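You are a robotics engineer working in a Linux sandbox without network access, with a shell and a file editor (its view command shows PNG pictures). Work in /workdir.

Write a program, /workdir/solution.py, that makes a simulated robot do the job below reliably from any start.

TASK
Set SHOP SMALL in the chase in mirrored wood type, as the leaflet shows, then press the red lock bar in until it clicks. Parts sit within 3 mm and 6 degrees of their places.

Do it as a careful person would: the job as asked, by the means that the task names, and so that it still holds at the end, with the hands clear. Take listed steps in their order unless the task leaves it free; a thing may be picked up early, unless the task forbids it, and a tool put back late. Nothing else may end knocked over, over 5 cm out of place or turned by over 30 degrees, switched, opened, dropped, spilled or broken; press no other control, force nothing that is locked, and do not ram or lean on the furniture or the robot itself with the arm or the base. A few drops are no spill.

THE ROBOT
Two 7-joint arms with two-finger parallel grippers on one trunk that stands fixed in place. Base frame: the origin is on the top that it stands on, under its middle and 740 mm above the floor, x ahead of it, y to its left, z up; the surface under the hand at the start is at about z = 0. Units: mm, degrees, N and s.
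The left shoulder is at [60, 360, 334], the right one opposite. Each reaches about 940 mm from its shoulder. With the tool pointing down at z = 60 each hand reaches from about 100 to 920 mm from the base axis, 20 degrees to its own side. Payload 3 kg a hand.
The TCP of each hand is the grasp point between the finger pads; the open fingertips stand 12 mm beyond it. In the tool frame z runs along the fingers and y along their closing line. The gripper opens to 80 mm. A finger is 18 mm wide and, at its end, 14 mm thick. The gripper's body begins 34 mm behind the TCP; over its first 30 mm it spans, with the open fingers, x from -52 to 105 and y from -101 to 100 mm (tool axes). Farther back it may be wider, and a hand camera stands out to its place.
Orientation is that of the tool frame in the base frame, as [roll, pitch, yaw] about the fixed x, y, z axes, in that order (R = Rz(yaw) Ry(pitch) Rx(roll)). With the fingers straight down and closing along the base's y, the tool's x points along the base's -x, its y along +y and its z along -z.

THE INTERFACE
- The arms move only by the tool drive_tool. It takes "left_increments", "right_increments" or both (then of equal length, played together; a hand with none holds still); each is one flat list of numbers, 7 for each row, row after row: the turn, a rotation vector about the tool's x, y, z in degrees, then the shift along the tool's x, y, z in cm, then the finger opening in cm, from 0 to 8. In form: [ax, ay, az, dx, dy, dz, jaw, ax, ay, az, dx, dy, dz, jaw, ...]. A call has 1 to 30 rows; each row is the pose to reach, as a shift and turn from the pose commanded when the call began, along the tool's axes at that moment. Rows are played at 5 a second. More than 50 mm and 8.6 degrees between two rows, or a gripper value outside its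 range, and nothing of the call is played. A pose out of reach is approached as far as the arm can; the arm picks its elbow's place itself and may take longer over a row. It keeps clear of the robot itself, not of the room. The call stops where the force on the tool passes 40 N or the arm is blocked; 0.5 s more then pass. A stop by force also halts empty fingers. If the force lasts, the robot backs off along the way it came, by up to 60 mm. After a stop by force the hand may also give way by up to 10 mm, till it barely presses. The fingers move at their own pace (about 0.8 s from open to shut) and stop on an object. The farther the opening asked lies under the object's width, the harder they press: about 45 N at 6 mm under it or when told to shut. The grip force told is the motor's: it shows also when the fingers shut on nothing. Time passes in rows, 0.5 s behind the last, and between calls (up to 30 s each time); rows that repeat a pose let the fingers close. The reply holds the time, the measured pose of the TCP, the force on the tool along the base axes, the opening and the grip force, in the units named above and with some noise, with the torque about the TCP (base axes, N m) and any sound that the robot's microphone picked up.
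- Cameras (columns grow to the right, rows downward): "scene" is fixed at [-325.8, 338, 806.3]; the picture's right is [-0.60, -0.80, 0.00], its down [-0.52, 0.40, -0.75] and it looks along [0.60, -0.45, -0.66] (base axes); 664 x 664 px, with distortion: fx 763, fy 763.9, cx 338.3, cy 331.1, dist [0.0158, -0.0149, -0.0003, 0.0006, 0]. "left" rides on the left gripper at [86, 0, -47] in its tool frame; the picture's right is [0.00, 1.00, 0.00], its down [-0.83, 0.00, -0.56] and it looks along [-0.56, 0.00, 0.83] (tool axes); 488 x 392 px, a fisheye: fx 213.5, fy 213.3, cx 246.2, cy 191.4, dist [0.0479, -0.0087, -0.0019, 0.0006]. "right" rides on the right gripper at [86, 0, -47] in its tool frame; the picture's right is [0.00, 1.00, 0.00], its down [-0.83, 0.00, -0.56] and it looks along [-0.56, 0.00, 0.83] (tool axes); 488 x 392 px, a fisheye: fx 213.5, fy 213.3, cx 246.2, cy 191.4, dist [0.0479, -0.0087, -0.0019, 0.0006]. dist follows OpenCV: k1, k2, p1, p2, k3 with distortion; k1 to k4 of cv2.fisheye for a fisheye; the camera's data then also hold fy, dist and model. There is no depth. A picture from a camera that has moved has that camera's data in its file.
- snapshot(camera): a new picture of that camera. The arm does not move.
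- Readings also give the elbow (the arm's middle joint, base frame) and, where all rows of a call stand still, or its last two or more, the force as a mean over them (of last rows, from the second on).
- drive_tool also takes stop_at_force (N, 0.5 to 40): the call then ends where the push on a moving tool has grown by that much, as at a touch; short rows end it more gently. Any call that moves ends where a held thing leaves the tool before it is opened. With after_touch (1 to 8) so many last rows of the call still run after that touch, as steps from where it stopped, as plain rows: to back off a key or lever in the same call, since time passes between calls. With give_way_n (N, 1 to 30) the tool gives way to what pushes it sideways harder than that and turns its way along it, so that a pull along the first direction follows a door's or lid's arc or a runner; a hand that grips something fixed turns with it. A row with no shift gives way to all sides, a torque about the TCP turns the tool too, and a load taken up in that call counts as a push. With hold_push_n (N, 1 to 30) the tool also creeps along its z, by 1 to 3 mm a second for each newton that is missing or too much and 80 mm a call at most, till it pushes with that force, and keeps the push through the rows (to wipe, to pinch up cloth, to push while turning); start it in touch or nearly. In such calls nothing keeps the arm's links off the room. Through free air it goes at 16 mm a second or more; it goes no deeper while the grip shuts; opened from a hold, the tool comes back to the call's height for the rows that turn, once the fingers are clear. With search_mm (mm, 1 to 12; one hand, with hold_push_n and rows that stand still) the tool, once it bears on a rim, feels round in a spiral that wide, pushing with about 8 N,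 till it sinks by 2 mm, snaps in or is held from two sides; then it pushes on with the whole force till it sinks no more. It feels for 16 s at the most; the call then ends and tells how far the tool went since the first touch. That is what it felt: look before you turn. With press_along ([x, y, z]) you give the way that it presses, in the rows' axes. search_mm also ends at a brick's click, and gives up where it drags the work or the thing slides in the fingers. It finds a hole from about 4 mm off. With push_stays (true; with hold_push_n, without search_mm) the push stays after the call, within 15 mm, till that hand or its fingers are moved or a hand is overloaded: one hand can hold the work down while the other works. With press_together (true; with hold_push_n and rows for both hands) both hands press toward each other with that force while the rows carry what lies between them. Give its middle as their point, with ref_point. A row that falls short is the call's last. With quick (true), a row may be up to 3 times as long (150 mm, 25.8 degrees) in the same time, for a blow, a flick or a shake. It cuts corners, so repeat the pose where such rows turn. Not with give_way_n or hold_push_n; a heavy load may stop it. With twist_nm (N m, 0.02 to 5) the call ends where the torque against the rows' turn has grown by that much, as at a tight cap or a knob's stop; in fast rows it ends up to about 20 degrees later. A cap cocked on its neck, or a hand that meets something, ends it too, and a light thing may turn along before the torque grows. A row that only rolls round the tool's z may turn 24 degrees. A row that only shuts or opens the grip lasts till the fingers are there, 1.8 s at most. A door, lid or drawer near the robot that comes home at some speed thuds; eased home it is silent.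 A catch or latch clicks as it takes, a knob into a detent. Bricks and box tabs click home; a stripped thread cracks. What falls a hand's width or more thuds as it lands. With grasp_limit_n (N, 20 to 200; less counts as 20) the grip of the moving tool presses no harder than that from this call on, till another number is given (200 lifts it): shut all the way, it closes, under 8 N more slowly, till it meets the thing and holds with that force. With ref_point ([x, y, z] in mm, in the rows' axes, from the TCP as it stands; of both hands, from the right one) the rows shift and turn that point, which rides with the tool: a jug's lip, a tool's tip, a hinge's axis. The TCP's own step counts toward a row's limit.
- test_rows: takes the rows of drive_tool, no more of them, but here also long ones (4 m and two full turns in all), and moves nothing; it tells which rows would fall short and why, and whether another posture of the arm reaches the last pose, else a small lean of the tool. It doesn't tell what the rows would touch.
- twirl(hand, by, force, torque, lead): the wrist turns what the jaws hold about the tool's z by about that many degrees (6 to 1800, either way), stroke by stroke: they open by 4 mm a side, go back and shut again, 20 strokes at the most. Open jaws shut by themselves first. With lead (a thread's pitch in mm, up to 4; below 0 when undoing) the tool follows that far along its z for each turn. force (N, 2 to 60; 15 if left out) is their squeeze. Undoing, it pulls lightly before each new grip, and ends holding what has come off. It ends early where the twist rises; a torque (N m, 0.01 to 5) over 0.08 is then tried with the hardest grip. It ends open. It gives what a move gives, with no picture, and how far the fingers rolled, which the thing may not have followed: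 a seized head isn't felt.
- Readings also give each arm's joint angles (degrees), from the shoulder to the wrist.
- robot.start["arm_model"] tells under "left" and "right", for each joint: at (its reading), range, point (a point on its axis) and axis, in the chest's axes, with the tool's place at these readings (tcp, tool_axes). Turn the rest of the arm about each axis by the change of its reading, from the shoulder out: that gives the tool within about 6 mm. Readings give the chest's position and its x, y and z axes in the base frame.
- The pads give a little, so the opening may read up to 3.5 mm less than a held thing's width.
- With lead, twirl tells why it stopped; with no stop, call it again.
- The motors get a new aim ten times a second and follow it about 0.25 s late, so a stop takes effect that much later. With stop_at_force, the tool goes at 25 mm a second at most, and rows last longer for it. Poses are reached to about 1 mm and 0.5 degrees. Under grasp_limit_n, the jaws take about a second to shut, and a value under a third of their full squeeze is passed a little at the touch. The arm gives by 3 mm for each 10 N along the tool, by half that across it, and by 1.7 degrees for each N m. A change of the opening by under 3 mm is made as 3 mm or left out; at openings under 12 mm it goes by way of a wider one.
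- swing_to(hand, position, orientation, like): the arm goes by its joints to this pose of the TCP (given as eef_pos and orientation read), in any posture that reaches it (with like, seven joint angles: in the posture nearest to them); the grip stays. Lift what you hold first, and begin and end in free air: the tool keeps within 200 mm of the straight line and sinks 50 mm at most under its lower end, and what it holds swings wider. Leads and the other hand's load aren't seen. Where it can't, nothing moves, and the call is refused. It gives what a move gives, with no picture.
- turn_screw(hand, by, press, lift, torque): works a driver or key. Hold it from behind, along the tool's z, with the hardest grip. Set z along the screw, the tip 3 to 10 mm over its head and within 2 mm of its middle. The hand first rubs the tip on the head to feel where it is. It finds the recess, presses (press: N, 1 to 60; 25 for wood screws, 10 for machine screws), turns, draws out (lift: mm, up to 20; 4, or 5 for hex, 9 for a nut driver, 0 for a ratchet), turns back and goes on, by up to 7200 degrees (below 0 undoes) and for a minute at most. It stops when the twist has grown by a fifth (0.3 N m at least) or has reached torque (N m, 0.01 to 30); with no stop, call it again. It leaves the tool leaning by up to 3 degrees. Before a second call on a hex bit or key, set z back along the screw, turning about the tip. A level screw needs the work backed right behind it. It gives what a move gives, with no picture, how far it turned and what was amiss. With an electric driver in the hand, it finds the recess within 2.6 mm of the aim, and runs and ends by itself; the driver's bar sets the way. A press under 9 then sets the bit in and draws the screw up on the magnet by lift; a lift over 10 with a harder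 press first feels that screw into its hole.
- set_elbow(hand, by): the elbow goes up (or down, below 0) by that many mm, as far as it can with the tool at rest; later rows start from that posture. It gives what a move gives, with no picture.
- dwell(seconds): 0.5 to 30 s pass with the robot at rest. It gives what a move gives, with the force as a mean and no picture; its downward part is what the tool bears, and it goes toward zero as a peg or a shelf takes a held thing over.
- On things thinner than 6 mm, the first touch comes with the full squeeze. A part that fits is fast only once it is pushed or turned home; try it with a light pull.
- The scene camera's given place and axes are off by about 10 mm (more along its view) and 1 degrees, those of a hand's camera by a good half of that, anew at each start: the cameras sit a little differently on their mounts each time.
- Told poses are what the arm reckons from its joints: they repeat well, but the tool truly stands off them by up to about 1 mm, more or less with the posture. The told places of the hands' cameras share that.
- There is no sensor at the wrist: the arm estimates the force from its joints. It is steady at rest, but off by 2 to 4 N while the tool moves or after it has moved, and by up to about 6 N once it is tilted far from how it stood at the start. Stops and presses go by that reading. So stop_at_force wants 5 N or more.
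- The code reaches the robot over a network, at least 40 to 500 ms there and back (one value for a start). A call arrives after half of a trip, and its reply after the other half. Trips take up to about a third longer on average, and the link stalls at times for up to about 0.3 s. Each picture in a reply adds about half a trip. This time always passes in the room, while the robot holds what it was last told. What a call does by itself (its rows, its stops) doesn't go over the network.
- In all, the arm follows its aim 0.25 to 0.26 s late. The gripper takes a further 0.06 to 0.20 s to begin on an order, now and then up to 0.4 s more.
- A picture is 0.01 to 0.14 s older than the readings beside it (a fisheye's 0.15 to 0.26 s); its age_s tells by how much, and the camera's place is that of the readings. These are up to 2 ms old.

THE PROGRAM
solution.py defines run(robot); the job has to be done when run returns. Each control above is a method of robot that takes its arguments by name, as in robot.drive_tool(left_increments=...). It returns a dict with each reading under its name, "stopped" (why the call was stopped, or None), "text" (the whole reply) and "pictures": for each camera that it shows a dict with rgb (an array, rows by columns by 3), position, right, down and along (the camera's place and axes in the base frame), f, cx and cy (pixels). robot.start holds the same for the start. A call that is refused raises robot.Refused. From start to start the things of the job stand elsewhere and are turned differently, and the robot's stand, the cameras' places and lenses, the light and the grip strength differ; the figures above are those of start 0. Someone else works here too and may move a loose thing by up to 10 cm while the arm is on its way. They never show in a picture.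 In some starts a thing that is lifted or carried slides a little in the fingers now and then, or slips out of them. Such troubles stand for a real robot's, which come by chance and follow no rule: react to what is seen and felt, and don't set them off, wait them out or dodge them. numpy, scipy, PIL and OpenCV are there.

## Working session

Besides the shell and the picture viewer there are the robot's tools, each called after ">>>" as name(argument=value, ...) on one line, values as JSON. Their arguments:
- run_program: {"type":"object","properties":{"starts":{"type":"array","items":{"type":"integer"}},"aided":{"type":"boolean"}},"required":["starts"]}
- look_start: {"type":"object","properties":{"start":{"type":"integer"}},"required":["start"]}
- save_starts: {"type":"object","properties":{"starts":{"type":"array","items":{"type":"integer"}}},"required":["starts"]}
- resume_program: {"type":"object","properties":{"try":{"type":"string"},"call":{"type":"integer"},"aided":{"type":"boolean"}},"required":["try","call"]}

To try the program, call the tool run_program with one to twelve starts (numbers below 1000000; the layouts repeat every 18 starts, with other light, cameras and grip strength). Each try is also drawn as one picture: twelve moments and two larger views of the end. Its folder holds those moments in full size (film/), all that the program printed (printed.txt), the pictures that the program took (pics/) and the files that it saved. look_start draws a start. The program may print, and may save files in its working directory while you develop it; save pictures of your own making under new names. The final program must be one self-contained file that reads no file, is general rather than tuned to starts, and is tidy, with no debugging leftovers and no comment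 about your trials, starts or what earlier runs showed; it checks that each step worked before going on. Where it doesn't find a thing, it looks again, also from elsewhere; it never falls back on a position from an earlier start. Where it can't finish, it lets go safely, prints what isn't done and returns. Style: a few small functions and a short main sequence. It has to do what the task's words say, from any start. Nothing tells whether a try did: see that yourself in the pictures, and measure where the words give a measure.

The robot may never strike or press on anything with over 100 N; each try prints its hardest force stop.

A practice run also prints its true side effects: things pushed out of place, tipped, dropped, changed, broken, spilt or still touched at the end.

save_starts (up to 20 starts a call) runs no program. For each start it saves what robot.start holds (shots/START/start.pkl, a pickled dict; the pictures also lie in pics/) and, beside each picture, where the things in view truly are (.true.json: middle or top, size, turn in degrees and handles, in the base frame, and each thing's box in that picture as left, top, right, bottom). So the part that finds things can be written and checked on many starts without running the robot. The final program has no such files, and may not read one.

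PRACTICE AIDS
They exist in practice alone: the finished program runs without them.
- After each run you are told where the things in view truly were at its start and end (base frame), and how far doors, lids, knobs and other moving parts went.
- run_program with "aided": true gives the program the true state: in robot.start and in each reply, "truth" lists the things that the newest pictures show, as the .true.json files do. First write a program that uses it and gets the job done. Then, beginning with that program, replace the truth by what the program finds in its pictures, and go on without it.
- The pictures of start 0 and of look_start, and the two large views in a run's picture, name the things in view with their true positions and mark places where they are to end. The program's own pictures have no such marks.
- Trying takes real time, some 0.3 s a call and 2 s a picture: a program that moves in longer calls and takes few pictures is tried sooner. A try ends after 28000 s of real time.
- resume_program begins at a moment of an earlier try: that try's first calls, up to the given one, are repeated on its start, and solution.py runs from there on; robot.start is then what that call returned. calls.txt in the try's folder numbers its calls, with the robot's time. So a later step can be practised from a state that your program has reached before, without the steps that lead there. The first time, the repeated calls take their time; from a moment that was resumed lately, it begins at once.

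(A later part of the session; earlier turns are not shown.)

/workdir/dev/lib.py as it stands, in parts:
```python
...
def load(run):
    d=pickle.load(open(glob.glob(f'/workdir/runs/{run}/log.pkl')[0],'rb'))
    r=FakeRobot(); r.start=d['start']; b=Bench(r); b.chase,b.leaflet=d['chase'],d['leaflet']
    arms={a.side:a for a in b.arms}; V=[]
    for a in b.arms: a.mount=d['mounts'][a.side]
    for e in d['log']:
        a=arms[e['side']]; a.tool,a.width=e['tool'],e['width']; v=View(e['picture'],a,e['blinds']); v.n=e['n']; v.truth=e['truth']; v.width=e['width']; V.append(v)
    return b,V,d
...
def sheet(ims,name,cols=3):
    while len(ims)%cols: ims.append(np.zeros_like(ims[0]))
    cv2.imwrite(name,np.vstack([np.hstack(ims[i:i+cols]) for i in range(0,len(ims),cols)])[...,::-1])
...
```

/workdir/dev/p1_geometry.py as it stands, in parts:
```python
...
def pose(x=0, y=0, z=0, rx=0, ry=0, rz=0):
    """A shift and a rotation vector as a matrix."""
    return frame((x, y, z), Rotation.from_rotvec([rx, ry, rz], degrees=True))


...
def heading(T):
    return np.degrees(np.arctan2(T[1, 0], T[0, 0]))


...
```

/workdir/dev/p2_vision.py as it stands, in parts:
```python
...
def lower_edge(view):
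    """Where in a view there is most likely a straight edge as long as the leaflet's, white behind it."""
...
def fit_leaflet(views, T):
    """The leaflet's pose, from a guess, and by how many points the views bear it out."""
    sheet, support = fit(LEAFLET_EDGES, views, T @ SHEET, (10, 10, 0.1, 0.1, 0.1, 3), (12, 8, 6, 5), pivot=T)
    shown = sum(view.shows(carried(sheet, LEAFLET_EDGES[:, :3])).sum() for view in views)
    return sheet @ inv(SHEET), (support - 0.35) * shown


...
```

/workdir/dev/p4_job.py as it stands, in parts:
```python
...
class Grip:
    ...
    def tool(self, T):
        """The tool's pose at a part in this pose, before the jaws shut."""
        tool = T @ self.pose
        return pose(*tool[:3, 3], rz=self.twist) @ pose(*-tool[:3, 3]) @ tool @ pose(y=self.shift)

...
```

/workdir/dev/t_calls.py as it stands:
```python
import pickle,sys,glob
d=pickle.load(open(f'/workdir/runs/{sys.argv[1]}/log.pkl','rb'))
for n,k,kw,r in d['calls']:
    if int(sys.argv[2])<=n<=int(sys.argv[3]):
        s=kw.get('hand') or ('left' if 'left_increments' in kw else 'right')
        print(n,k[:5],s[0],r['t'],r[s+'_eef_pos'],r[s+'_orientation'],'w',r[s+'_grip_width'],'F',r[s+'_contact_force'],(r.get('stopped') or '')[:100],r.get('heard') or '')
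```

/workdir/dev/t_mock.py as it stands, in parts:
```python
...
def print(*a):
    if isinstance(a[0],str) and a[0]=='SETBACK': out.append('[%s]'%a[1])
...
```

View /workdir/runs/050_start114/film.png

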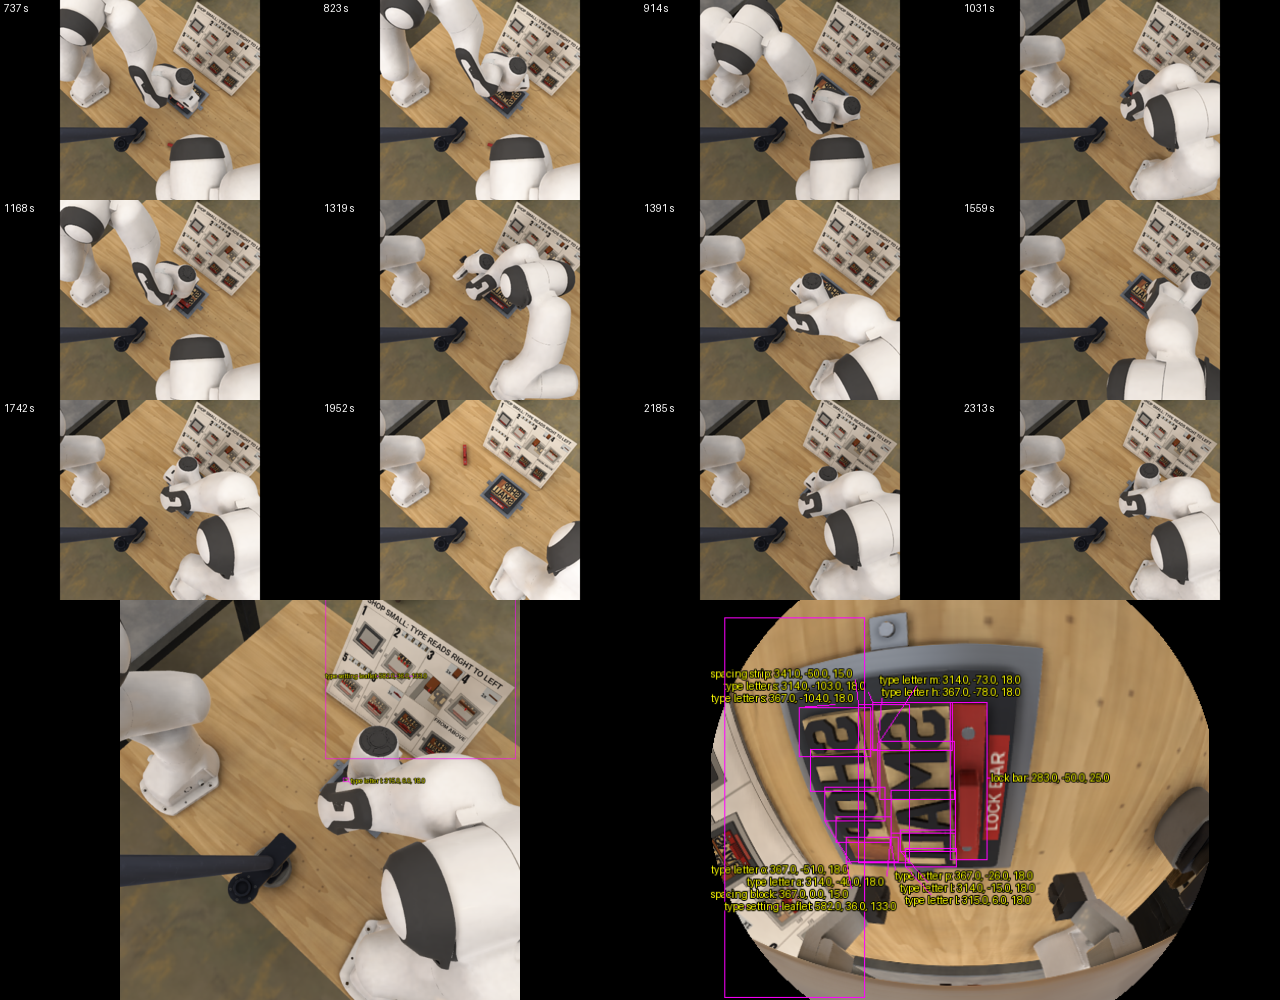

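```bash
cd /workdir/dev; cat lib.py | head -60; python t_calls.py ../runs/050_start114 526 547 | cut -c1-250; python - <<'E'
import pickle,numpy as np
d=pickle.load(open('/workdir/runs/050_start114/log.pkl','rb'))
print(np.round(d['leaflet'],2))
last=None
for v in d['log']:
    for t in v['truth'] or []:
        if 'leaflet' in t['name']:
            k=(t['centre'],t['yaw'],t.get('tilt'))
            if k!=last: print(v['n'],k)
            last=k
E
```

```text
import os
import pickle,time,sys,json,glob
exec(''.join(open(f'/workdir/dev/{f}.py').read() for f in ('p1_geometry','p2_vision','p3_arm','p4_job')))
np.set_printoptions(suppress=True,precision=1,linewidth=170)
def yaw(T): return np.degrees(np.arctan2(T[1, 0], T[0, 0]))
def show(p): return '%s(%.1f,%.1f,%.1f y%.1f r%.0f s%.2f)' % (p.name, *p.middle, yaw(p.pose), p.doubt, p.support)
class FakeRobot:
    Refused=KeyError; last={"left_contact_force":0,"right_contact_force":0}
def load(run):
    d=pickle.load(open(glob.glob(f'/workdir/runs/{run}/log.pkl')[0],'rb'))
    r=FakeRobot(); r.start=d['start']; b=Bench(r); b.chase,b.leaflet=d['chase'],d['leaflet']
    arms={a.side:a for a in b.arms}; V=[]
    for a in b.arms: a.mount=d['mounts'][a.side]
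    for e in d['log']:
        a=arms[e['side']]; a.tool,a.width=e['tool'],e['width']; v=View(e['picture'],a,e['blinds']); v.n=e['n']; v.truth=e['truth']; v.width=e['width']; V.append(v)
    return b,V,d
def draw(view,im,P,col,k,r=10):
    for p in view.project(P):
        if abs(p).max()<2000: cv2.circle(im,(int((p[0]+.5)*k*16-8),int((p[1]+.5)*k*16-8)),r,col,-1,cv2.LINE_AA,4)
def big(view,k): return cv2.resize(view.lens['rgb'],None,fx=k,fy=k,interpolation=cv2.INTER_CUBIC)
def sheet(ims,name,cols=3):
    while len(ims)%cols: ims.append(np.zeros_like(ims[0]))
    cv2.imwrite(name,np.vstack([np.hstack(ims[i:i+cols]) for i in range(0,len(ims),cols)])[...,::-1])
def overlay(v,part,blinds=(),k=6,half=48):
    c=v.project(part.middle[None])[0].astype(int); x0,y0=np.clip(c-half,0,(488-2*half,392-2*half))
    im=cv2.resize(v.lens['rgb'][y0:y0+2*half,x0:x0+2*half],None,fx=k,fy=k,interpolation=cv2.INTER_CUBIC)
    pts,pix,out=find_edges(v,part.edges(v),part.pose,2,blinds)
    pr=v.project(carried(part.pose,pts))
    for p,q,o in zip(pr,pix,out):
        ok=np.isfinite(q).all() and abs((p-q)@o)<.8
        P=tuple(((p-(x0,y0)+.5)*k).astype(int).tolist()); cv2.circle(im,P,2,(0,255,0) if ok else (255,0,0),-1)
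        if np.isfinite(q).all() and not ok: cv2.line(im,P,tuple(((q-(x0,y0)+.5)*k).astype(int).tolist()),(255,255,0),1)
    cv2.putText(im,'%s %.2f'%(part.name,part.support),(5,20),0,.6,(255,255,255),2)
    return im
NAMES={'spacing block':'block','spacing strip':'strip','lock bar':'bar'}
def true_parts(things):
    out=[]
    for t in things or []:
        n=t['name']; n=n[-1].upper() if n.startswith('type letter') else NAMES.get(n)
        if n is None: continue
        T=pose(*t['centre'],rz=t['yaw'])
        if n=='bar' and t['tilt']>45: out.append(Part(n,pose(*t['centre'][:2],0,rz=t['yaw'])@KINDS[n].resting(pose(rx=90))))
        else: out.append(Part(n,pose(*t['centre'][:2],t['foot_top_z'][0],rz=t['yaw'])))
    return out
526 drive l 1923.6 [364.5, 276.4, 74.6] [-179.6, -55.4, 134.5] w 49.5 F [0.2, -2.7, 0.5]  
528 drive l 1927.9 [364.4, 275.5, 36.8] [-179.7, -56.5, 134.6] w 49.5 F [0.0, -2.0, 1.0]  
529 drive l 1929.6 [364.3, 275.4, 36.8] [-179.7, -56.4, 134.6] w 61.4 F [0.0, -2.0, 2.0]  
530 drive l 1931.2 [363.8, 275.3, 76.7] [-179.7, -56.4, 134.6] w 61.4 F [1.1, -2.5, 1.1]  
531 swing l 1934.2 [448.0, 458.6, 287.9] [-174.1, -28.7, 159.4] w 61.4 F [0.8, -0.7, 2.6]  
532 swing l 1936.1 [313.1, 613.1, 515.9] [-179.7, 0.1, -179.9] w 61.4 F [1.3, -0.9, 0.9]  
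533 swing r 1939.0 [570.5, -438.6, 435.4] [-179.7, -0.2, -165.1] w 80.0 F [-0.3, -2.4, -0.5]  
534 swing r 1941.7 [627.0, -58.7, 287.1] [-179.6, -0.2, -150.0] w 80.0 F [0.3, -0.3, 0.9]  
535 swing r 1942.8 [620.3, -31.3, 276.7] [-179.5, -0.1, -149.2] w 79.8 F [0.5, -1.5, 0.3] stopped (right hand): the force on the tool passed its limit at 108 N (the readings are from after t 
536 drive r 1944.7 [620.7, -30.4, 277.0] [-179.6, -0.1, -149.2] w 80.0 F [0.9, -2.6, 0.1]  
538 swing r 1947.4 [608.1, 19.1, 275.0] [-176.7, 0.5, -122.4] w 80.0 F [0.7, -0.5, 3.6] stopped (right hand): the force on the tool passed its limit at 52 N (the readings are from after th 
539 drive r 1948.5 [608.8, 17.8, 274.6] [-177.2, 0.6, -122.3] w 80.0 F [0.0, -0.9, 2.0]  
541 swing r 1952.2 [588.1, -410.9, 434.0] [-178.5, -0.2, -151.5] w 80.0 F [1.0, -1.5, 0.5]  
542 swing r 1954.4 [313.0, -614.1, 515.3] [-179.8, 0.2, 179.9] w 80.0 F [0.2, -1.6, 1.8]  
543 swing l 1957.3 [483.5, 674.7, 384.2] [173.5, -32.2, 97.6] w 61.4 F [0.6, -1.5, 0.8]  
544 swing l 1959.2 [591.6, 439.1, 203.7] [-146.0, -18.9, -29.1] w 61.4 F [1.3, -2.3, 0.6]  
545 swing l 1961.2 [358.8, 280.0, 77.9] [-179.9, 0.1, -135.0] w 61.4 F [0.7, -0.4, 0.5]  
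546 drive l 1963.1 [359.2, 280.1, 77.8] [180.0, 0.1, -134.8] w 79.6 F [0.4, -0.2, 0.2]  
[[ 1.0000e+00 -3.0000e-02 -0.0000e+00  7.1500e+02]
 [ 3.0000e-02  1.0000e+00 -0.0000e+00 -2.4235e+02]
 [ 0.0000e+00  0.0000e+00  1.0000e+00  0.0000e+00]
 [ 0.0000e+00  0.0000e+00  0.0000e+00  1.0000e+00]]
7 ([591.0, -35.0, 133.0], -90.0, 0)
537 ([588.0, -32.0, 133.0], -89.0, 0)
540 ([582.0, 36.0, 133.0], -88.0, 0)
```

```bash
cd /workdir/dev; cat p2_vision.py
```

```text
# ------------------------------------------------------------------ seeing

class View:
    """A hand camera's picture, scaled so that the bench's colour is (1, 1, 1)."""

    def __init__(self, picture, arm, blinds):
        rgb = picture['rgb'].astype(np.float32)
        pixels = rgb[:int(0.7 * len(rgb))].reshape(-1, 3)
        red, green, blue = pixels.T
        wood = (red > 50) & (blue < 0.72 * red) & (green > 0.62 * red) & (green < 0.95 * red)
        self.image = rgb / np.median(pixels[wood] if wood.any() else pixels + 1, axis=0)
        axes = np.column_stack([picture['right'], picture['down'], picture['along']])
        self.told = frame(picture['position'], Rotation.from_matrix(axes))
        self.lens, self.arm, self.tool = picture, arm, arm.tool
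        self.blinds = placed(arm.tool, fingers(arm.width) + PALM[:1], 1.5) + blinds

    @property
    def camera(self):
        return self.told @ self.arm.mount

    def project(self, points, nudge=np.eye(4)):
        camera, lens = self.camera @ nudge, self.lens
        p = (points - camera[:3, 3]) @ camera[:3, :3]
        radius = norm(p[..., :2], axis=-1, keepdims=True) + 1e-9
        angle = np.arctan2(radius, p[..., 2:])
        bent = angle * np.polyval([*lens['dist'][3::-1], 1], np.minimum(angle, 1.3) ** 2)
        return p[..., :2] / radius * bent * (lens['f'], lens['fy']) + (lens['cx'], lens['cy'])

    def shows(self, points, blinds=()):
        size = np.array(self.image.shape[1::-1])
        off_centre = self.project(points) - size / 2
        inside = (abs(off_centre) < size / 2 - 4).all(-1) & (norm(off_centre, axis=-1) < size[0] / 2 - 10)
        inside[inside] = ~hidden(self.camera[:3, 3], points[inside], [*self.blinds, *blinds])
        return inside

    def colours(self, pixels):
        return cv2.remap(self.image, pixels.astype(np.float32), None, cv2.INTER_CUBIC)


def find_edges(view, model, T, span, blinds):
    """Match the model's silhouette with the picture, searching span pixels to each side.

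    Returns the model points in view, the pixels found (NaN where none) and the outward directions.
    """
    points = carried(T, model[:, :3])
    one, other = model[:, 3:6] @ T[:3, :3].T, model[:, 6:9] @ T[:3, :3].T
    to_eye = unit(view.camera[:3, 3] - points)
    facing = np.array([(one * to_eye).sum(1), (other * to_eye).sum(1)])
    use = (facing.max(0) > 0.1) & (facing.min(0) < 0) & view.shows(points, blinds)
    if not use.any():
        return np.zeros((0, 3)), np.zeros((0, 2)), np.zeros((0, 2))
    points, one, other, model = points[use], one[use], other[use], model[use]
    pixels = view.project(points)
    out = unit(view.project(points + np.cross(one, other)) - pixels)[:, ::-1] * (1, -1)
    out *= np.sign(((view.project(points + one + other) - pixels) * out).sum(1))[:, None]
    steps = np.arange(-span - 1, span + 1.1, 0.5)
    profile = (view.colours(pixels[:, None] + out[:, None] * steps[:, None]) * model[:, None, 9:]).sum(2)
    fall, steps = profile[:, :-4] - profile[:, 4:], steps[2:-2]
    best = (fall * (1 - 0.4 * (steps / span) ** 2)).argmax(1).clip(1, len(steps) - 2)
    before, peak, after = (fall[np.arange(len(fall)), best + i] for i in (-1, 0, 1))
    shift = steps[best] + 0.25 * (before - after) / np.minimum(before - 2 * peak + after, -1e-6)
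    shift[(peak < 0.04) | (abs(shift - steps[best]) > 0.75)] = np.nan
    return model[:, :3], pixels + out * shift[:, None], out


def fit(model, views, T, leeway, spans=(5, 3, 2, 2), blinds=(), pivot=None):
    """Refine a pose by its outline; return it and the share of the outline that the pictures bear out.

    leeway tells how far it may plausibly be off along and about the axes of pivot (its own if none).
    """
    pivot = T if pivot is None else pivot
    models = [model(view) if callable(model) else model for view in views]
    prior, change = np.diag(1 / np.square(leeway)), np.zeros(6)

    def posed(x):
        return pivot @ pose(*x) @ inv(pivot) @ T

    def misfit(x):
        return np.concatenate([((view.project(carried(posed(x), points)) - pixels) * out).sum(1)
                               for view, (points, pixels, out) in zip(views, matches)])

    for span in spans:
        matches = [find_edges(view, m, posed(change), span, blinds) for view, m in zip(views, models)]
        error = misfit(change)
        found = np.isfinite(error)
        if found.sum() < 10:
            return T, 0.0
        slope = np.column_stack([(misfit(change + 0.01 * e) - error)[found] / 0.01 for e in np.eye(6)])
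        step = np.zeros(6)
        for _ in range(6):
            weighted = slope.T / (1 + ((error[found] + slope @ step) / (0.2 * span)) ** 2) / (0.4 * span) ** 2
            step = -np.linalg.solve(weighted @ slope + prior, weighted @ error[found] + prior @ change)
        change += step
    return posed(change), np.mean(abs(np.nan_to_num(misfit(change), nan=99)) < 0.4 * spans[-1])


def best_fit(fits):
    return max(fits, key=lambda f: f[1], default=(None, 0))


def ramp(value, low, high):
    return np.clip((value - low) / (high - low), 0, 1)


def shades(view, points):
    """How much a grid of points looks like each of the things, from 0 to 1."""
    red, green, blue = np.moveaxis(view.colours(view.project(points)), -1, 0)
    redness = (red - 1.2 * green + 0.2 * blue) / (abs(red + green) + 0.1)
    reddish = ramp(redness, 0.05, 0.15)
    blur = norm(points - view.camera[:3, 3], axis=-1) / 1500    # hue blurs with range
    neutral = ramp(blue - 0.85 * red + blur, 0.1, 0.18)
    return {'black': np.maximum(ramp(red, 0.65, 0.25) * neutral, ramp(red, 0.25, 0.15)) * (1 - reddish),
            'brown': ramp(redness, 0.03, 0.1), 'red': reddish, 'bright red': ramp(redness, 0.3, 0.38),
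            'white': ramp(np.minimum(blue, 2.5 * red), 1.1, 1.4),
            'bench': (abs(redness) < 0.07) & (abs(blue - green) < 0.25 * green) & (green > 0.4)}


class Plan:
    """A view as it lies on a level plane, seen from above."""

    def __init__(self, view, height, scale, reach, blinds=()):
        self.eye, self.scale = view.camera[:3, 3], scale
        steps = np.arange(-reach, reach, scale)
        x, y = np.meshgrid(self.eye[0] + steps, self.eye[1] + steps)
        self.points = np.dstack([x, y, np.full(x.shape, height)])
        coarse = view.shows(self.eye + (self.points[::3, ::3] - self.eye) / (1 - height / self.eye[2]), blinds)
        self.seen = np.kron(coarse, np.ones((3, 3), bool))[:len(x), :len(x)]
        self.shades = {name: shade * self.seen for name, shade in shades(view, self.points).items()}

    def blobs(self, colour, least, most, on_bench=0.0, level=0.5):
        """The patches of a colour whose area is in a range and that are wholly in view, as masks."""
        count, labels, stats, _ = cv2.connectedComponentsWithStats(np.uint8(self.shades[colour] > level))
        for i in range(1, count):
            if least < stats[i, cv2.CC_STAT_AREA] * self.scale ** 2 < most:
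                mask = cv2.dilate(np.uint8(labels == i), np.ones((5, 5))) > 0
                around = cv2.dilate(np.uint8(mask), np.ones((13, 13))) > mask
                if self.seen[mask].mean() > 0.97 and self.shades['bench'][around].mean() >= on_bench:
                    yield mask

    def match(self, colour, mask, points, turns):
        """Of several poses of a cloud, the one that looks most like a blob: the likeness and its pose there."""
        spots, weights = self.points[mask], self.shades[colour][mask]
        middle = weights @ spots / weights.sum()
        slant = (self.eye - middle)[:2] / (self.eye - middle)[2]
        turned = carried(turns, points)
        flat = turned[..., :2] - (turned[..., 2:] - middle[2]) * slant
        centres = flat.mean(1)
        cells = np.rint((flat - centres[:, None] + (middle - spots[0])[:2]) / self.scale).astype(int)
        own = np.rint((spots - spots[0])[:, :2] / self.scale).astype(int)
        low = min(cells.min(), own.min())
        sheets = np.zeros((len(turns), *[max(cells.max(), own.max()) - low + 1] * 2), bool)
        sheets[np.arange(len(turns))[:, None], cells[..., 0] - low, cells[..., 1] - low] = True
        likeness = sheets[:, own[:, 0] - low, own[:, 1] - low] @ weights / np.sqrt(sheets.sum((1, 2))) / norm(weights)
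        best = likeness.argmax()
        return likeness[best], pose(*(middle[:2] - centres[best])) @ turns[best]


def headings(step, whole=360):
    return np.array([pose(rz=a) for a in np.arange(0, whole, step)])


def fit_chase(view, T):
    """The chase's pose as a view shows it, from a rough guess, and its support."""
    return best_fit(fit(CHASE_EDGES, [view], T @ pose(x, y), (10, 10, 15, 1, 1, 4), (9, 7, 5, 3, 2, 2))
                    for x in (-13, 0, 13) for y in (-13, 0, 13))


def find_chase(views):
    """The chase's rough pose, from the view that shows it best; None if none does."""
    matches = []
    for view in views:
        plan = Plan(view, RIM, 4.0, 520)
        matches += [(*plan.match('black', mask, CHASE_CLOUD, headings(4, 180)), view)
                    for level in (0.5, 0.65, 0.8, 0.9) for mask in plan.blobs('black', 5000, 16000, 0, level)]
    likeliest = sorted(matches, key=lambda m: -m[0])[:6]
    T, support = best_fit(fit_chase(view, T @ pose(rz=turn)) for likeness, T, view in likeliest for turn in (0, 180)
                          if likeness > 0.5)
    return pose(*T[:2, 3], rz=heading(T)) if support > 0.6 else None


def calibrate(arm, fits, chase):
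    """Work out how an arm's camera sits from the chase's poses as its views show them; return the chase's true pose."""
    points = CHASE_EDGES[::15, :3]
    seen = [(view, view.project(carried(T, points))) for view, T, support in fits
            if support > 0.6 and view.shows(carried(T, points)).mean() > 0.7]

    def misfits(x):
        moved, nudge = carried(chase @ pose(x[0], x[1], rz=x[2]), points), inv(arm.mount) @ pose(*x[3:])
        return np.array([(view.project(moved, nudge) - pixels).ravel() for view, pixels in seen])

    while seen:
        x = least_squares(lambda x: np.r_[x[3:] / (6, 6, 12, 0.7, 0.7, 0.7), misfits(x).ravel()],
                          np.zeros(9), loss='soft_l1').x
        errors = misfits(x).std(axis=1)
        if errors.max() < 1.5:
            arm.mount = pose(*x[3:])
            return chase @ pose(x[0], x[1], rz=x[2])
        del seen[errors.argmax()]
    raise Setback(f"the {arm.side} camera can't be checked against the chase")


def lower_edge(view):
    """Where in a view there is most likely a straight edge as long as the leaflet's, white behind it."""
    plan = Plan(view, 0, 5.0, 700)
    shade = np.float32(2 * plan.shades['white'] - plan.seen)
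    x, y = np.meshgrid(*[np.arange(-250, 251, 5.0)] * 2)
    matches = []
    for turn in headings(3):
        along, back = x * turn[0, 0] + y * turn[1, 0], x * turn[0, 1] + y * turn[1, 1]
        sheet = (abs(along) < 210) & (back > 0) & (back < 15)
        around = (abs(along) < 245) & (back > -20) & (back < 15) & ~sheet
        score = cv2.filter2D(shade, -1, sheet / sheet.sum() - around / around.sum())
        score[(plan.points - plan.eye) @ turn[:3, 1] < 0] = 0
        matches.append((score.max(), pose(*plan.points.reshape(-1, 3)[score.argmax()]) @ turn))
    return max(matches, key=lambda m: m[0])[1]


def fit_leaflet(views, T):
    """The leaflet's pose, from a guess, and by how many points the views bear it out."""
    sheet, support = fit(LEAFLET_EDGES, views, T @ SHEET, (10, 10, 0.1, 0.1, 0.1, 3), (12, 8, 6, 5), pivot=T)
    shown = sum(view.shows(carried(sheet, LEAFLET_EDGES[:, :3])).sum() for view in views)
    return sheet @ inv(SHEET), (support - 0.35) * shown


def find_leaflet(views):
    """The leaflet's pose; None if the views don't agree on one."""
    T, points = best_fit(fit_leaflet(views, lower_edge(view)) for view in views)
    return T if points > 15 else None


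@dataclass(eq=False)
class Part:
    name: str
    pose: np.ndarray
    doubt: float = 0      # about from how far it was seen, more if aslant or in part; 0 if seen from all sides
    support: float = 1    # how much of its outline was seen

    @property
    def kind(self):
        return KINDS[self.name]

    @property
    def middle(self):
        return (self.pose @ (0, 0, self.kind.size[2] / 2, 1))[:3]

    @property
    def foot(self):
        return carried(self.pose, self.kind.skin)[:, 2].min()

    @property
    def flat(self):
        """The pose that it has once it lies flat on the bench."""
        rest = RESTS[rest_of(self.pose)]
        return pose(*self.middle[:2], rz=heading(self.pose @ inv(rest))) @ self.kind.resting(rest)

    @property
    def tumbled(self):
        """Whether it is a letter that shows its wood rather than its face."""
        return self.kind.colour == 'black' and rest_of(self.pose) > 0

    @property
    def wood(self):
        """In its own frame, what may hide a tumbled letter's face."""
        return [box(self.kind.skin.min(0), (*self.kind.size[:2] / 2, SHOULDER))] * self.tumbled

    def boxes(self, margin=0):
        return placed(self.pose, self.kind.boxes, margin)

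    def edges(self, view):
        """Its edges, but for those that a view shows behind or against the part itself."""
        kind, eye = self.kind, (inv(self.pose) @ view.camera)[:3, 3]
        if self.tumbled:
            face = kind.edges[~hidden(eye, kind.edges[:, :3], self.wood)]
            return np.vstack([face, top_face(kind.body(PALE), self.pose[2, :3])])
        beside = kind.edges[:, :3] + 1.5 * (kind.edges[:, 3:6] + kind.edges[:, 6:9])
        return kind.edges[~hidden(eye, 2 * beside - eye, kind.boxes if self.name == 'bar' else [])]

    def filling(self, view, blinds):
        """For points of its coloured bulk: how much a view shows that colour there; NaN where it can't."""
        points = carried(self.pose, self.kind.cloud[::len(self.kind.cloud) // 100])
        shown = view.shows(points, [*blinds, *placed(self.pose, self.wood)])
        return np.where(shown, shades(view, points[None])[self.kind.colour][0], np.nan)


def rests(kind):
    """The ways in which a part may lie on the bench, each at all headings."""
    upright = headings(7.5, 180 if kind.either_way else 360)
    return [upright] if kind.colour == 'black' else [upright, headings(7.5) @ kind.resting(pose(rx=90))]


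def refit(part, view, blinds, leeway=(5, 5, 0.1, 0.3, 0.3, 8)):
    """A part as a view shows it, starting from where it is thought to be."""
    pivot = pose(*part.middle, rz=heading(part.pose))
    if part.name == 'bar':
        leeway = np.maximum(leeway, (0, 0, 0, 4, 0, 0))    # it rocks on its side
    T, support = fit(part.edges, [view], part.pose, leeway, blinds=blinds, pivot=pivot)
    T = pose(z=part.foot - Part(part.name, T).foot) @ T
    filling, sight = Part(part.name, T).filling(view, blinds), view.camera[:3, 3] - part.middle
    support *= ramp(np.nansum(filling) / max(1, np.isfinite(filling).sum()), 0.2, 0.45)
    return Part(part.name, T, sight @ sight / sight[2] + 400 * (1 - support) + 1000 * np.isnan(filling).mean(), support)


def find_parts(view, blinds):
    """The loose parts in a view."""
    plan = Plan(view, 20, 1.5, min(520, 1.7 * view.camera[2, 3]), blinds)
    blobs = [('black', mask) for mask in plan.blobs('black', 120, 1300, 0.2)]
    blobs += [('red' if plan.shades['bright red'][mask].mean() > 0.15 else 'brown', mask)
              for mask in plan.blobs('brown', 600, 7000, 0.2)]
    parts = []
    for colour, mask in blobs:
        guesses = [(*plan.match(colour, mask, kind.cloud, turns), name)
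                   for name, kind in KINDS.items() if kind.colour == colour for turns in rests(kind)]
        best = max(likeness for likeness, _, _ in guesses)
        fits = [(likeness, refit(Part(name, T), view, blinds)) for likeness, T, name in guesses
                if likeness > max(0.72, best - 0.07)]
        if fits:
            part = max(fits, key=lambda f: f[0] + 0.3 * f[1].support + 0.03 * f[1].pose[2, 2])[1]
            if part.support > 0.45:
                parts.append(part)
    return parts


GRID = np.arange(-128, 128) * 1.5    # round the place where a lost part is looked for
LONG = ('strip', 'bar')


def guesses_at(name, views, place, taken):
    """Poses near a place, in any rest and on top of anything, in which a part's top face fits the views' edges."""
    kind, (x, y) = KINDS[name], np.meshgrid(place[0] + GRID, place[1] + GRID)

    @cache
    def slopes(colour, height):
        total = 0
        for view in views:
            shade = view.colours(view.project(np.dstack([x, y, np.full(x.shape, height)]))) @ colour
            down_y, down_x = np.gradient(-cv2.GaussianBlur(shade, (0, 0), 1.0))
            total += (down_x + 1j * down_y) / (np.hypot(down_x, down_y) + 0.02)
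        return fft2(np.complex64(total))

    propped = [pose(rx=roll) for roll in (-135, -45, 45, 135) if name in LONG]
    for rest in map(kind.resting, RESTS[:5 if kind.colour == 'brown' else 6] + propped):
        face = top_face(kind.body(PALE) if Part(name, rest).tumbled else kind.edges, rest[2, :3])
        level = np.median(carried(rest, face[:, :3])[:, 2])
        face = face[abs(carried(rest, face[:, :3])[:, 2] - level) < 6]
        heights = 3 * (round(level / 3) + np.arange(11))
        turns, best, which = headings(7.5) @ rest, np.zeros(x.shape), np.zeros((*x.shape, 2), int)
        for i, turn in enumerate(turns):
            column, row = np.rint(carried(turn, face[:, :3])[:, :2].T / 1.5).astype(int)
            kernel = np.zeros(x.shape, np.complex64)
            kernel[row, column] = unit(face[:, 3:6] + face[:, 6:9]) @ turn[:3, :3].T @ (1, 1j, 0)
            kernel = fft2(kernel).conj()
            for height in heights:
                score = ifft2(slopes(tuple(face[0, 9:]), height) * kernel).real
                which[score > best], best = (i, height), np.maximum(best, score)
        found = 0
        while found < kind.size.max() / 14 and best.any():
            at = np.unravel_index(best.argmax(), best.shape)
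            (i, height), best[np.hypot(x - x[at], y - y[at]) < 15] = which[at], 0
            guess = Part(name, pose(x[at], y[at], height - level) @ turns[i])
            if distance(guess.middle[None], taken) > 3:
                found += 1
                yield guess
                yield Part(name, pose(*guess.middle, rz=180) @ pose(*-guess.middle) @ guess.pose)


def settle(part, views, blinds):
    """A part as several views show it, at any height and tilt, and by how many points they bear it out."""
    T, support = fit(part.edges, views, part.pose, (4, 4, 4, 12, 12, 8), (6, 4, 3, 2, 2), blinds, pose(*part.middle))
    part = Part(part.name, T, 0, support)
    edge = [(support - 0.5) * len(find_edges(view, part.edges(view), T, 2, blinds)[0]) for view in views]
    filling = np.nansum([part.filling(view, blinds) - (0.25 if part.tumbled else 0.6) for view in views])
    wood = np.mean([shades(view, carried(T, part.kind.skin * 0.6)[None])['bench'] for view in views])
    plausible = support > 0.6 and sum(edge) - max(edge) > 15 and (part.kind.colour != 'black' or wood > 0.25)
    return part, plausible * (sum(edge) + filling + 8 * min(0, part.foot + 1))


def find_lost(name, views, place, known, blinds):
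    """A part that lies near a place in any way, beside the known parts; None if the views bear out none."""
    taken = [b for part in known for b in part.boxes()]
    fits = [settle(guess, views, blinds + taken) for guess in guesses_at(name, views, place, taken)]
    if name in LONG:    # their sides fit just as well when slid along
        fits += [settle(Part(name, part.pose @ pose(x)), views, blinds + taken) for x in (-16, -8, 8, 16)
                 for part, _ in sorted(fits, key=lambda f: -f[0].support)[:12]]
    part, points = best_fit((part, points - 0.1 * norm(part.middle[:2] - place[:2])) for part, points in fits
                            if distance(part.middle[None], taken) > 3)
    return part if points > 35 else None
```

```bash
cd /workdir/dev; cat > t_leaf.py <<'E'
exec(open('/workdir/dev/lib.py').read())
b,V,d=load('050_start114')
for v in V[:11]: print(v.n,v.arm.side,v.tool[:3,3],heading(v.tool))
sheet([v.lens['rgb'] for v in V[:9]],'/tmp/leaf.png')
E
python t_leaf.py; sed -n 1,30p ../runs/050_start114/dbg.txt | head -3; ls ../runs | wc -l; ls ../runs/*/log.pkl | wc -l; du -sh ../runs
```

```text
7 left [420.  249.8 310. ] 179.8
11 left [400.1 219.7 310. ] 0.0
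17 right [ 419.7 -250.1  309.8] 180.0
21 right [ 399.9 -220.4  310. ] 0.0
26 right [339.3 -35.2 119.8] 89.90000000000002
31 right [324.5 -49.8 119.8] -179.8
34 right [339.2 -64.8 119.9] -89.80000000000001
41 left [329.4 -33.6 120.6] 89.99999999999999
44 left [314.5 -49.5 120.2] 179.9
48 left [329.5 -65.1 120.1] -90.10000000000001
54 left [  69.8 -163.2   63.6] -70.39999999999999
#54 take bar(83.0,-220.0,10.3 y-68.8 r121 s1.00) left 7.9 lean 23 0 0 LAY 3>3 [197.6 147.   10. ] w15
   #60 t=857 swing_to stopped (left hand): the held thing left the tool; the commanded pose is now the measured  None
SETBACK the left arm didn't arrive: stopped (left hand): the held thing left the tool; the commanded pose is now the measured one 60
213
142
8.0G	../runs
```

View /tmp/leaf.png

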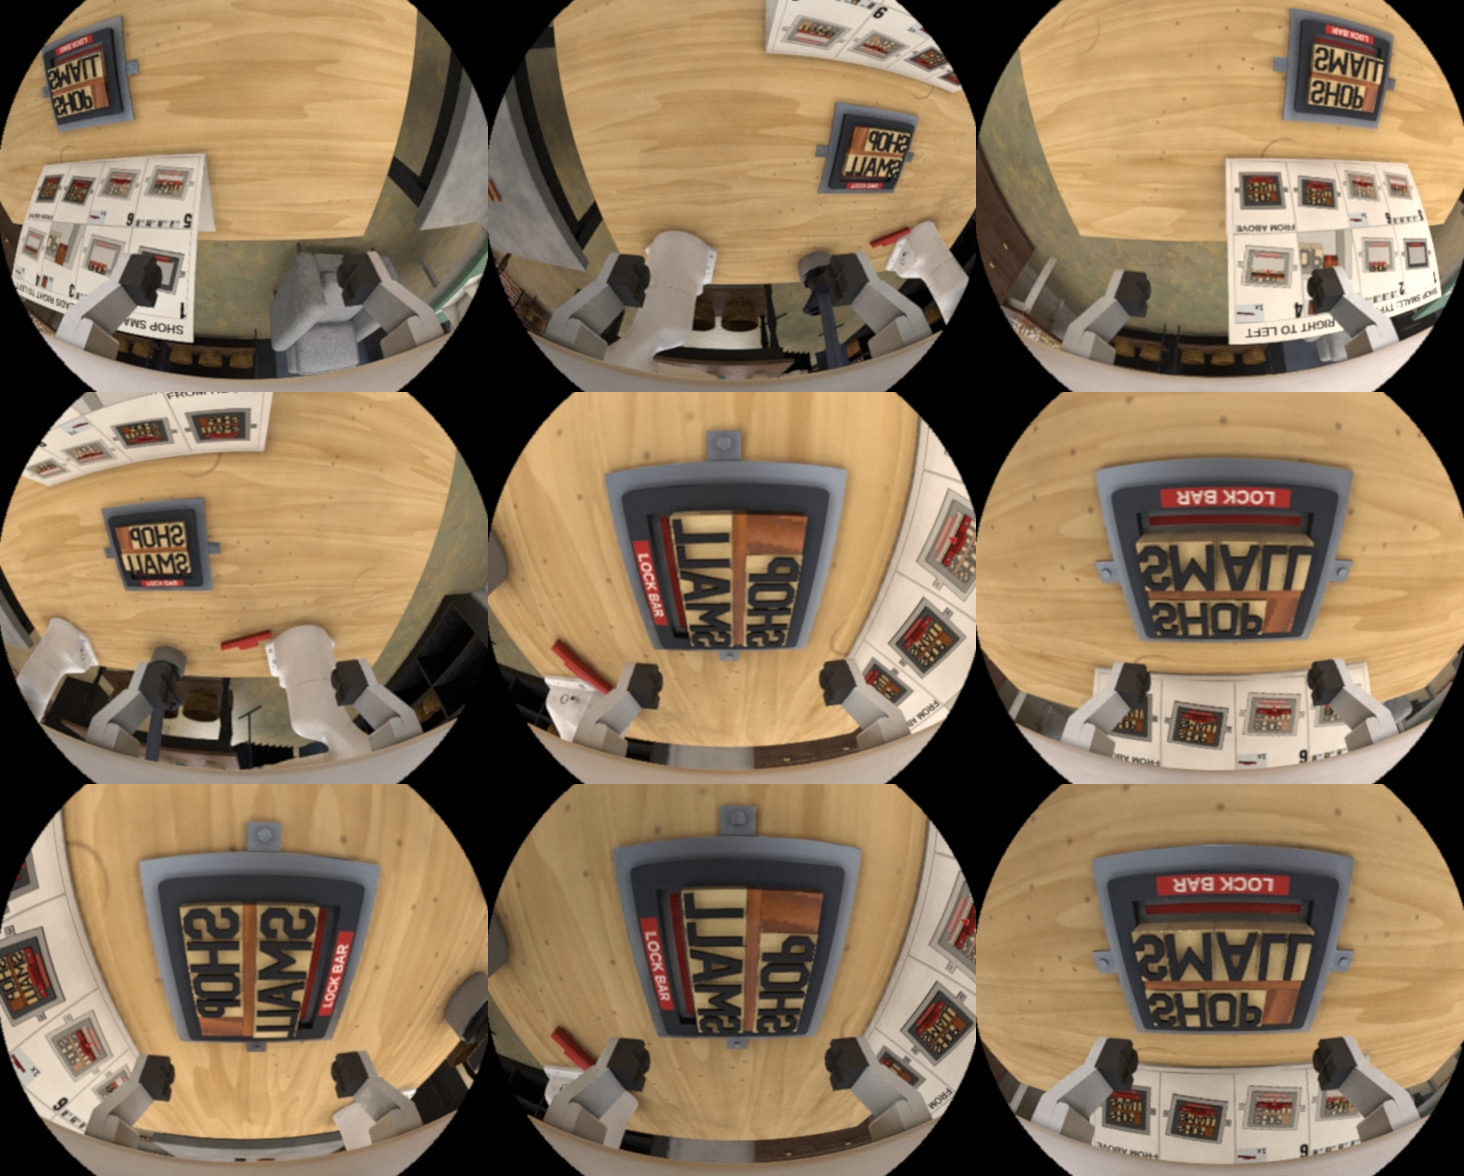

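```bash
cd /workdir/dev; cat > t_leaf.py <<'E'
exec(open('/workdir/dev/lib.py').read())
b,V,d=load('050_start114')
for a in b.arms: a.mount=np.eye(4)
views=V[:4]
for v in views:
    T=lower_edge(v); F,p=fit_leaflet(views,T); print(T[:2,3],heading(T),'->',F[:2,3],'%.1f'%heading(F),p)
T=pose(524,-35,rz=-90); F,p=fit_leaflet(views,T); print('truth ->',F[:2,3],heading(F),p)
print(d['mounts'])
E
python t_leaf.py
```

```text
[494.  -85.2] -87.0 -> [497.1 -72.3] -86.6 -36.33609022556389
[506.1   0.3] -90.00000000000001 -> [501.7 -17.4] -90.2 3.7107883817427556
[ 708.6 -239. ] 0.0 -> [ 707.3 -238.4] 1.7 20.432214765100685
[491.   13.8] -90.00000000000001 -> [490.1  14.1] -89.3 -5.324066390041475
truth -> [528.4 -42.3] -89.41913273198941 36.918181818181836
{'left': array([[ 1. , -0. , -0. , -0.5],
       [ 0. ,  1. , -0. ,  6.1],
       [ 0. ,  0. ,  1. , 10. ],
       [ 0. ,  0. ,  0. ,  1. ]]), 'right': array([[ 1. , -0. ,  0. , -3.8],
       [ 0. ,  1. , -0. , -3.9],
       [-0. ,  0. ,  1. ,  0.9],
       [ 0. ,  0. ,  0. ,  1. ]])}
```

```bash
cd /workdir/dev; ls ../runs/046_start114/pics | head -12; cat ../runs/046_start114/pics/$(ls ../runs/046_start114/pics | grep json | sed -n 4p); echo; head -24 ../runs/046_start114/calls.txt; ls ../runs | cut -d_ -f1 | uniq -c | tr '\n' ' '; cat t_s.py | head -40
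```

```text
000_left.json
000_left.png
000_right.json
000_right.png
000_scene.json
000_scene.png
008_left.json
008_left.png
013_left.json
013_left.png
021_right.json
021_right.png
{"position": [334.1, 249.8, 356.6], "right": [0.0007, 1.0, 0.0035], "down": [0.8267, -0.0025, 0.5627], "along": [0.5627, 0.0025, -0.8267], "f": 213.5, "cx": 246.2, "cy": 191.4, "fy": 213.3, "dist": [0.0479, -0.0087, -0.0019, 0.0006], "model": "fisheye", "age_s": 0.235}
1 1.4 s drive_tool
2 2.6 s drive_tool
3 4.5 s swing_to
4 6.9 s swing_to
5 8.8 s swing_to
6 9.9 s drive_tool
7 10.1 s snapshot
8 13.3 s swing_to
9 16.3 s swing_to
10 17.4 s drive_tool
11 17.7 s snapshot
12 20.1 s swing_to
13 22.4 s swing_to
14 25.0 s swing_to
15 26.8 s swing_to
16 27.9 s drive_tool
17 28.2 s snapshot
18 31.4 s swing_to
19 34.5 s swing_to
20 35.6 s drive_tool
21 35.8 s snapshot
22 43.1 s swing_to
23 45.0 s swing_to
24 46.1 s drive_tool
      1 002       1 003       1 004       1 005       1 006       3 007       2 008       1 009       1 010       1 011       1 012       1 013       1 014       1 015       1 016       1 017       1 018       6 019      12 020       4 021       1 022       1 023      12 024       1 025       1 026       6 027      12 028      12 029      12 030       1 031       1 032      12 033      12 034      12 035      12 036       3 037      12 038       1 039       2 040      12 041       6 042       4 043       3 044       4 045      12 046       1 047       1 048       1 049       1 050 exec(open('t_drops.py').read().split("if __name__")[0])
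sel=list(map(int,sys.argv[1:])); res={}; last=None
def tilt(T): return np.degrees(np.arccos(np.clip(T[2,2],-1,1)))
_b=best_fit
def best_fit(f):
    global F
    F=sorted(f,key=lambda f:-f[1]); return _b(F)
for i,(run,b,D,W,known,t) in enumerate(cases()):
    if run!=last: extra=[]; last=run
    if sel and i not in sel: continue
    t0=time.time(); name=D['name']
    p=find_lost(name,W,D['spot'],known+extra,placed(b.leaflet,LEAFLET_BOXES,6)+placed(b.chase,CHASE_WALLS))
    d=[norm(q.middle-t['centre']) for q,s in F]
    if p and d[0]<15: extra.append(p); res[i]=p.pose
    print(i,name,t['tilt'],p and '%.1f t%.0f'%(norm(p.middle-t['centre']),tilt(p.pose)),' '.join('[%.0f w%.2f s%.2f d%.1f t%.0f]'%(s,p.wood_,p.support,e,tilt(p.pose)) for (p,s),e in list(zip(F,d))[:3]),'| other',next(('%.0f s%.2f w%.2f'%(s,p.support,p.wood_) for (p,s),e in zip(F,d) if e>12),None),flush=True)
pickle.dump(res,open('/tmp/g%d.pkl'%(sel[0] if sel else 0),'wb'))
```

```bash
cd /workdir/dev; cat > t_leafset.py <<'E'
exec(open('/workdir/dev/lib.py').read())
import re
from PIL import Image
truth={}; start=None
for run in sorted(glob.glob('/workdir/runs/0*')):
    s=int(run.split('start')[1])
    if s%18 in truth or not os.path.exists(run+'/log.pkl') or run.split('/')[-1]<'017': continue
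    d=pickle.load(open(run+'/log.pkl','rb'))
    for e in d['log'][:10]:
        for t in e.get('truth') or []:
            if 'leaflet' in t['name']: truth[s%18]=(t['centre'],t['yaw']); start=d['start']
    del d
print(truth)
sets=[]
for run in sorted(glob.glob('/workdir/runs/0*')):
    name=run.split('/')[-1]; s=int(run.split('start')[1])
    if name<'019': continue
    pics=[]
    for j in sorted(glob.glob(run+'/pics/*.json')):
        if '/000_' in j or 'true' in j or 'scene' in j: continue
        pics.append(j)
        if len(pics)==10: break
    z=[json.load(open(j))['position'][2] for j in pics]
    if len(z)==10 and all(abs(h-357)<3 for h in z[:4]): sets.append((name,s,pics))
print(len(sets),len({s for _,s,_ in sets}))
pickle.dump((truth,{k:v for k,v in start.items() if k!='truth'},sets),open('leafset.pkl','wb'))
E
python t_leafset.py
```

```text
{0: ([605.0, -124.0, 133.0], -81.0), 1: ([633.0, -114.0, 133.0], -86.0), 2: ([650.0, -51.0, 133.0], -91.0), 3: ([615.0, -8.0, 133.0], -89.0), 4: ([596.0, -9.0, 133.0], -91.0), 5: ([648.0, 55.0, 133.0], -91.0), 6: ([591.0, -35.0, 133.0], -90.0), 10: ([645.0, -1.0, 133.0], -90.0), 11: ([452.0, 28.0, 133.0], -45.0), 12: ([637.0, 12.0, 133.0], -87.0), 13: ([589.0, -100.0, 133.0], -90.0), 14: ([595.0, -27.0, 133.0], -90.0), 15: ([583.0, -168.0, 133.0], -91.0), 16: ([653.0, 105.0, 133.0], -89.0), 17: ([595.0, -13.0, 133.0], -89.0), 7: ([646.0, 21.0, 133.0], -87.0), 8: ([582.0, 37.0, 133.0], -90.0), 9: ([601.0, -48.0, 133.0], -89.0)}
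180 108
```

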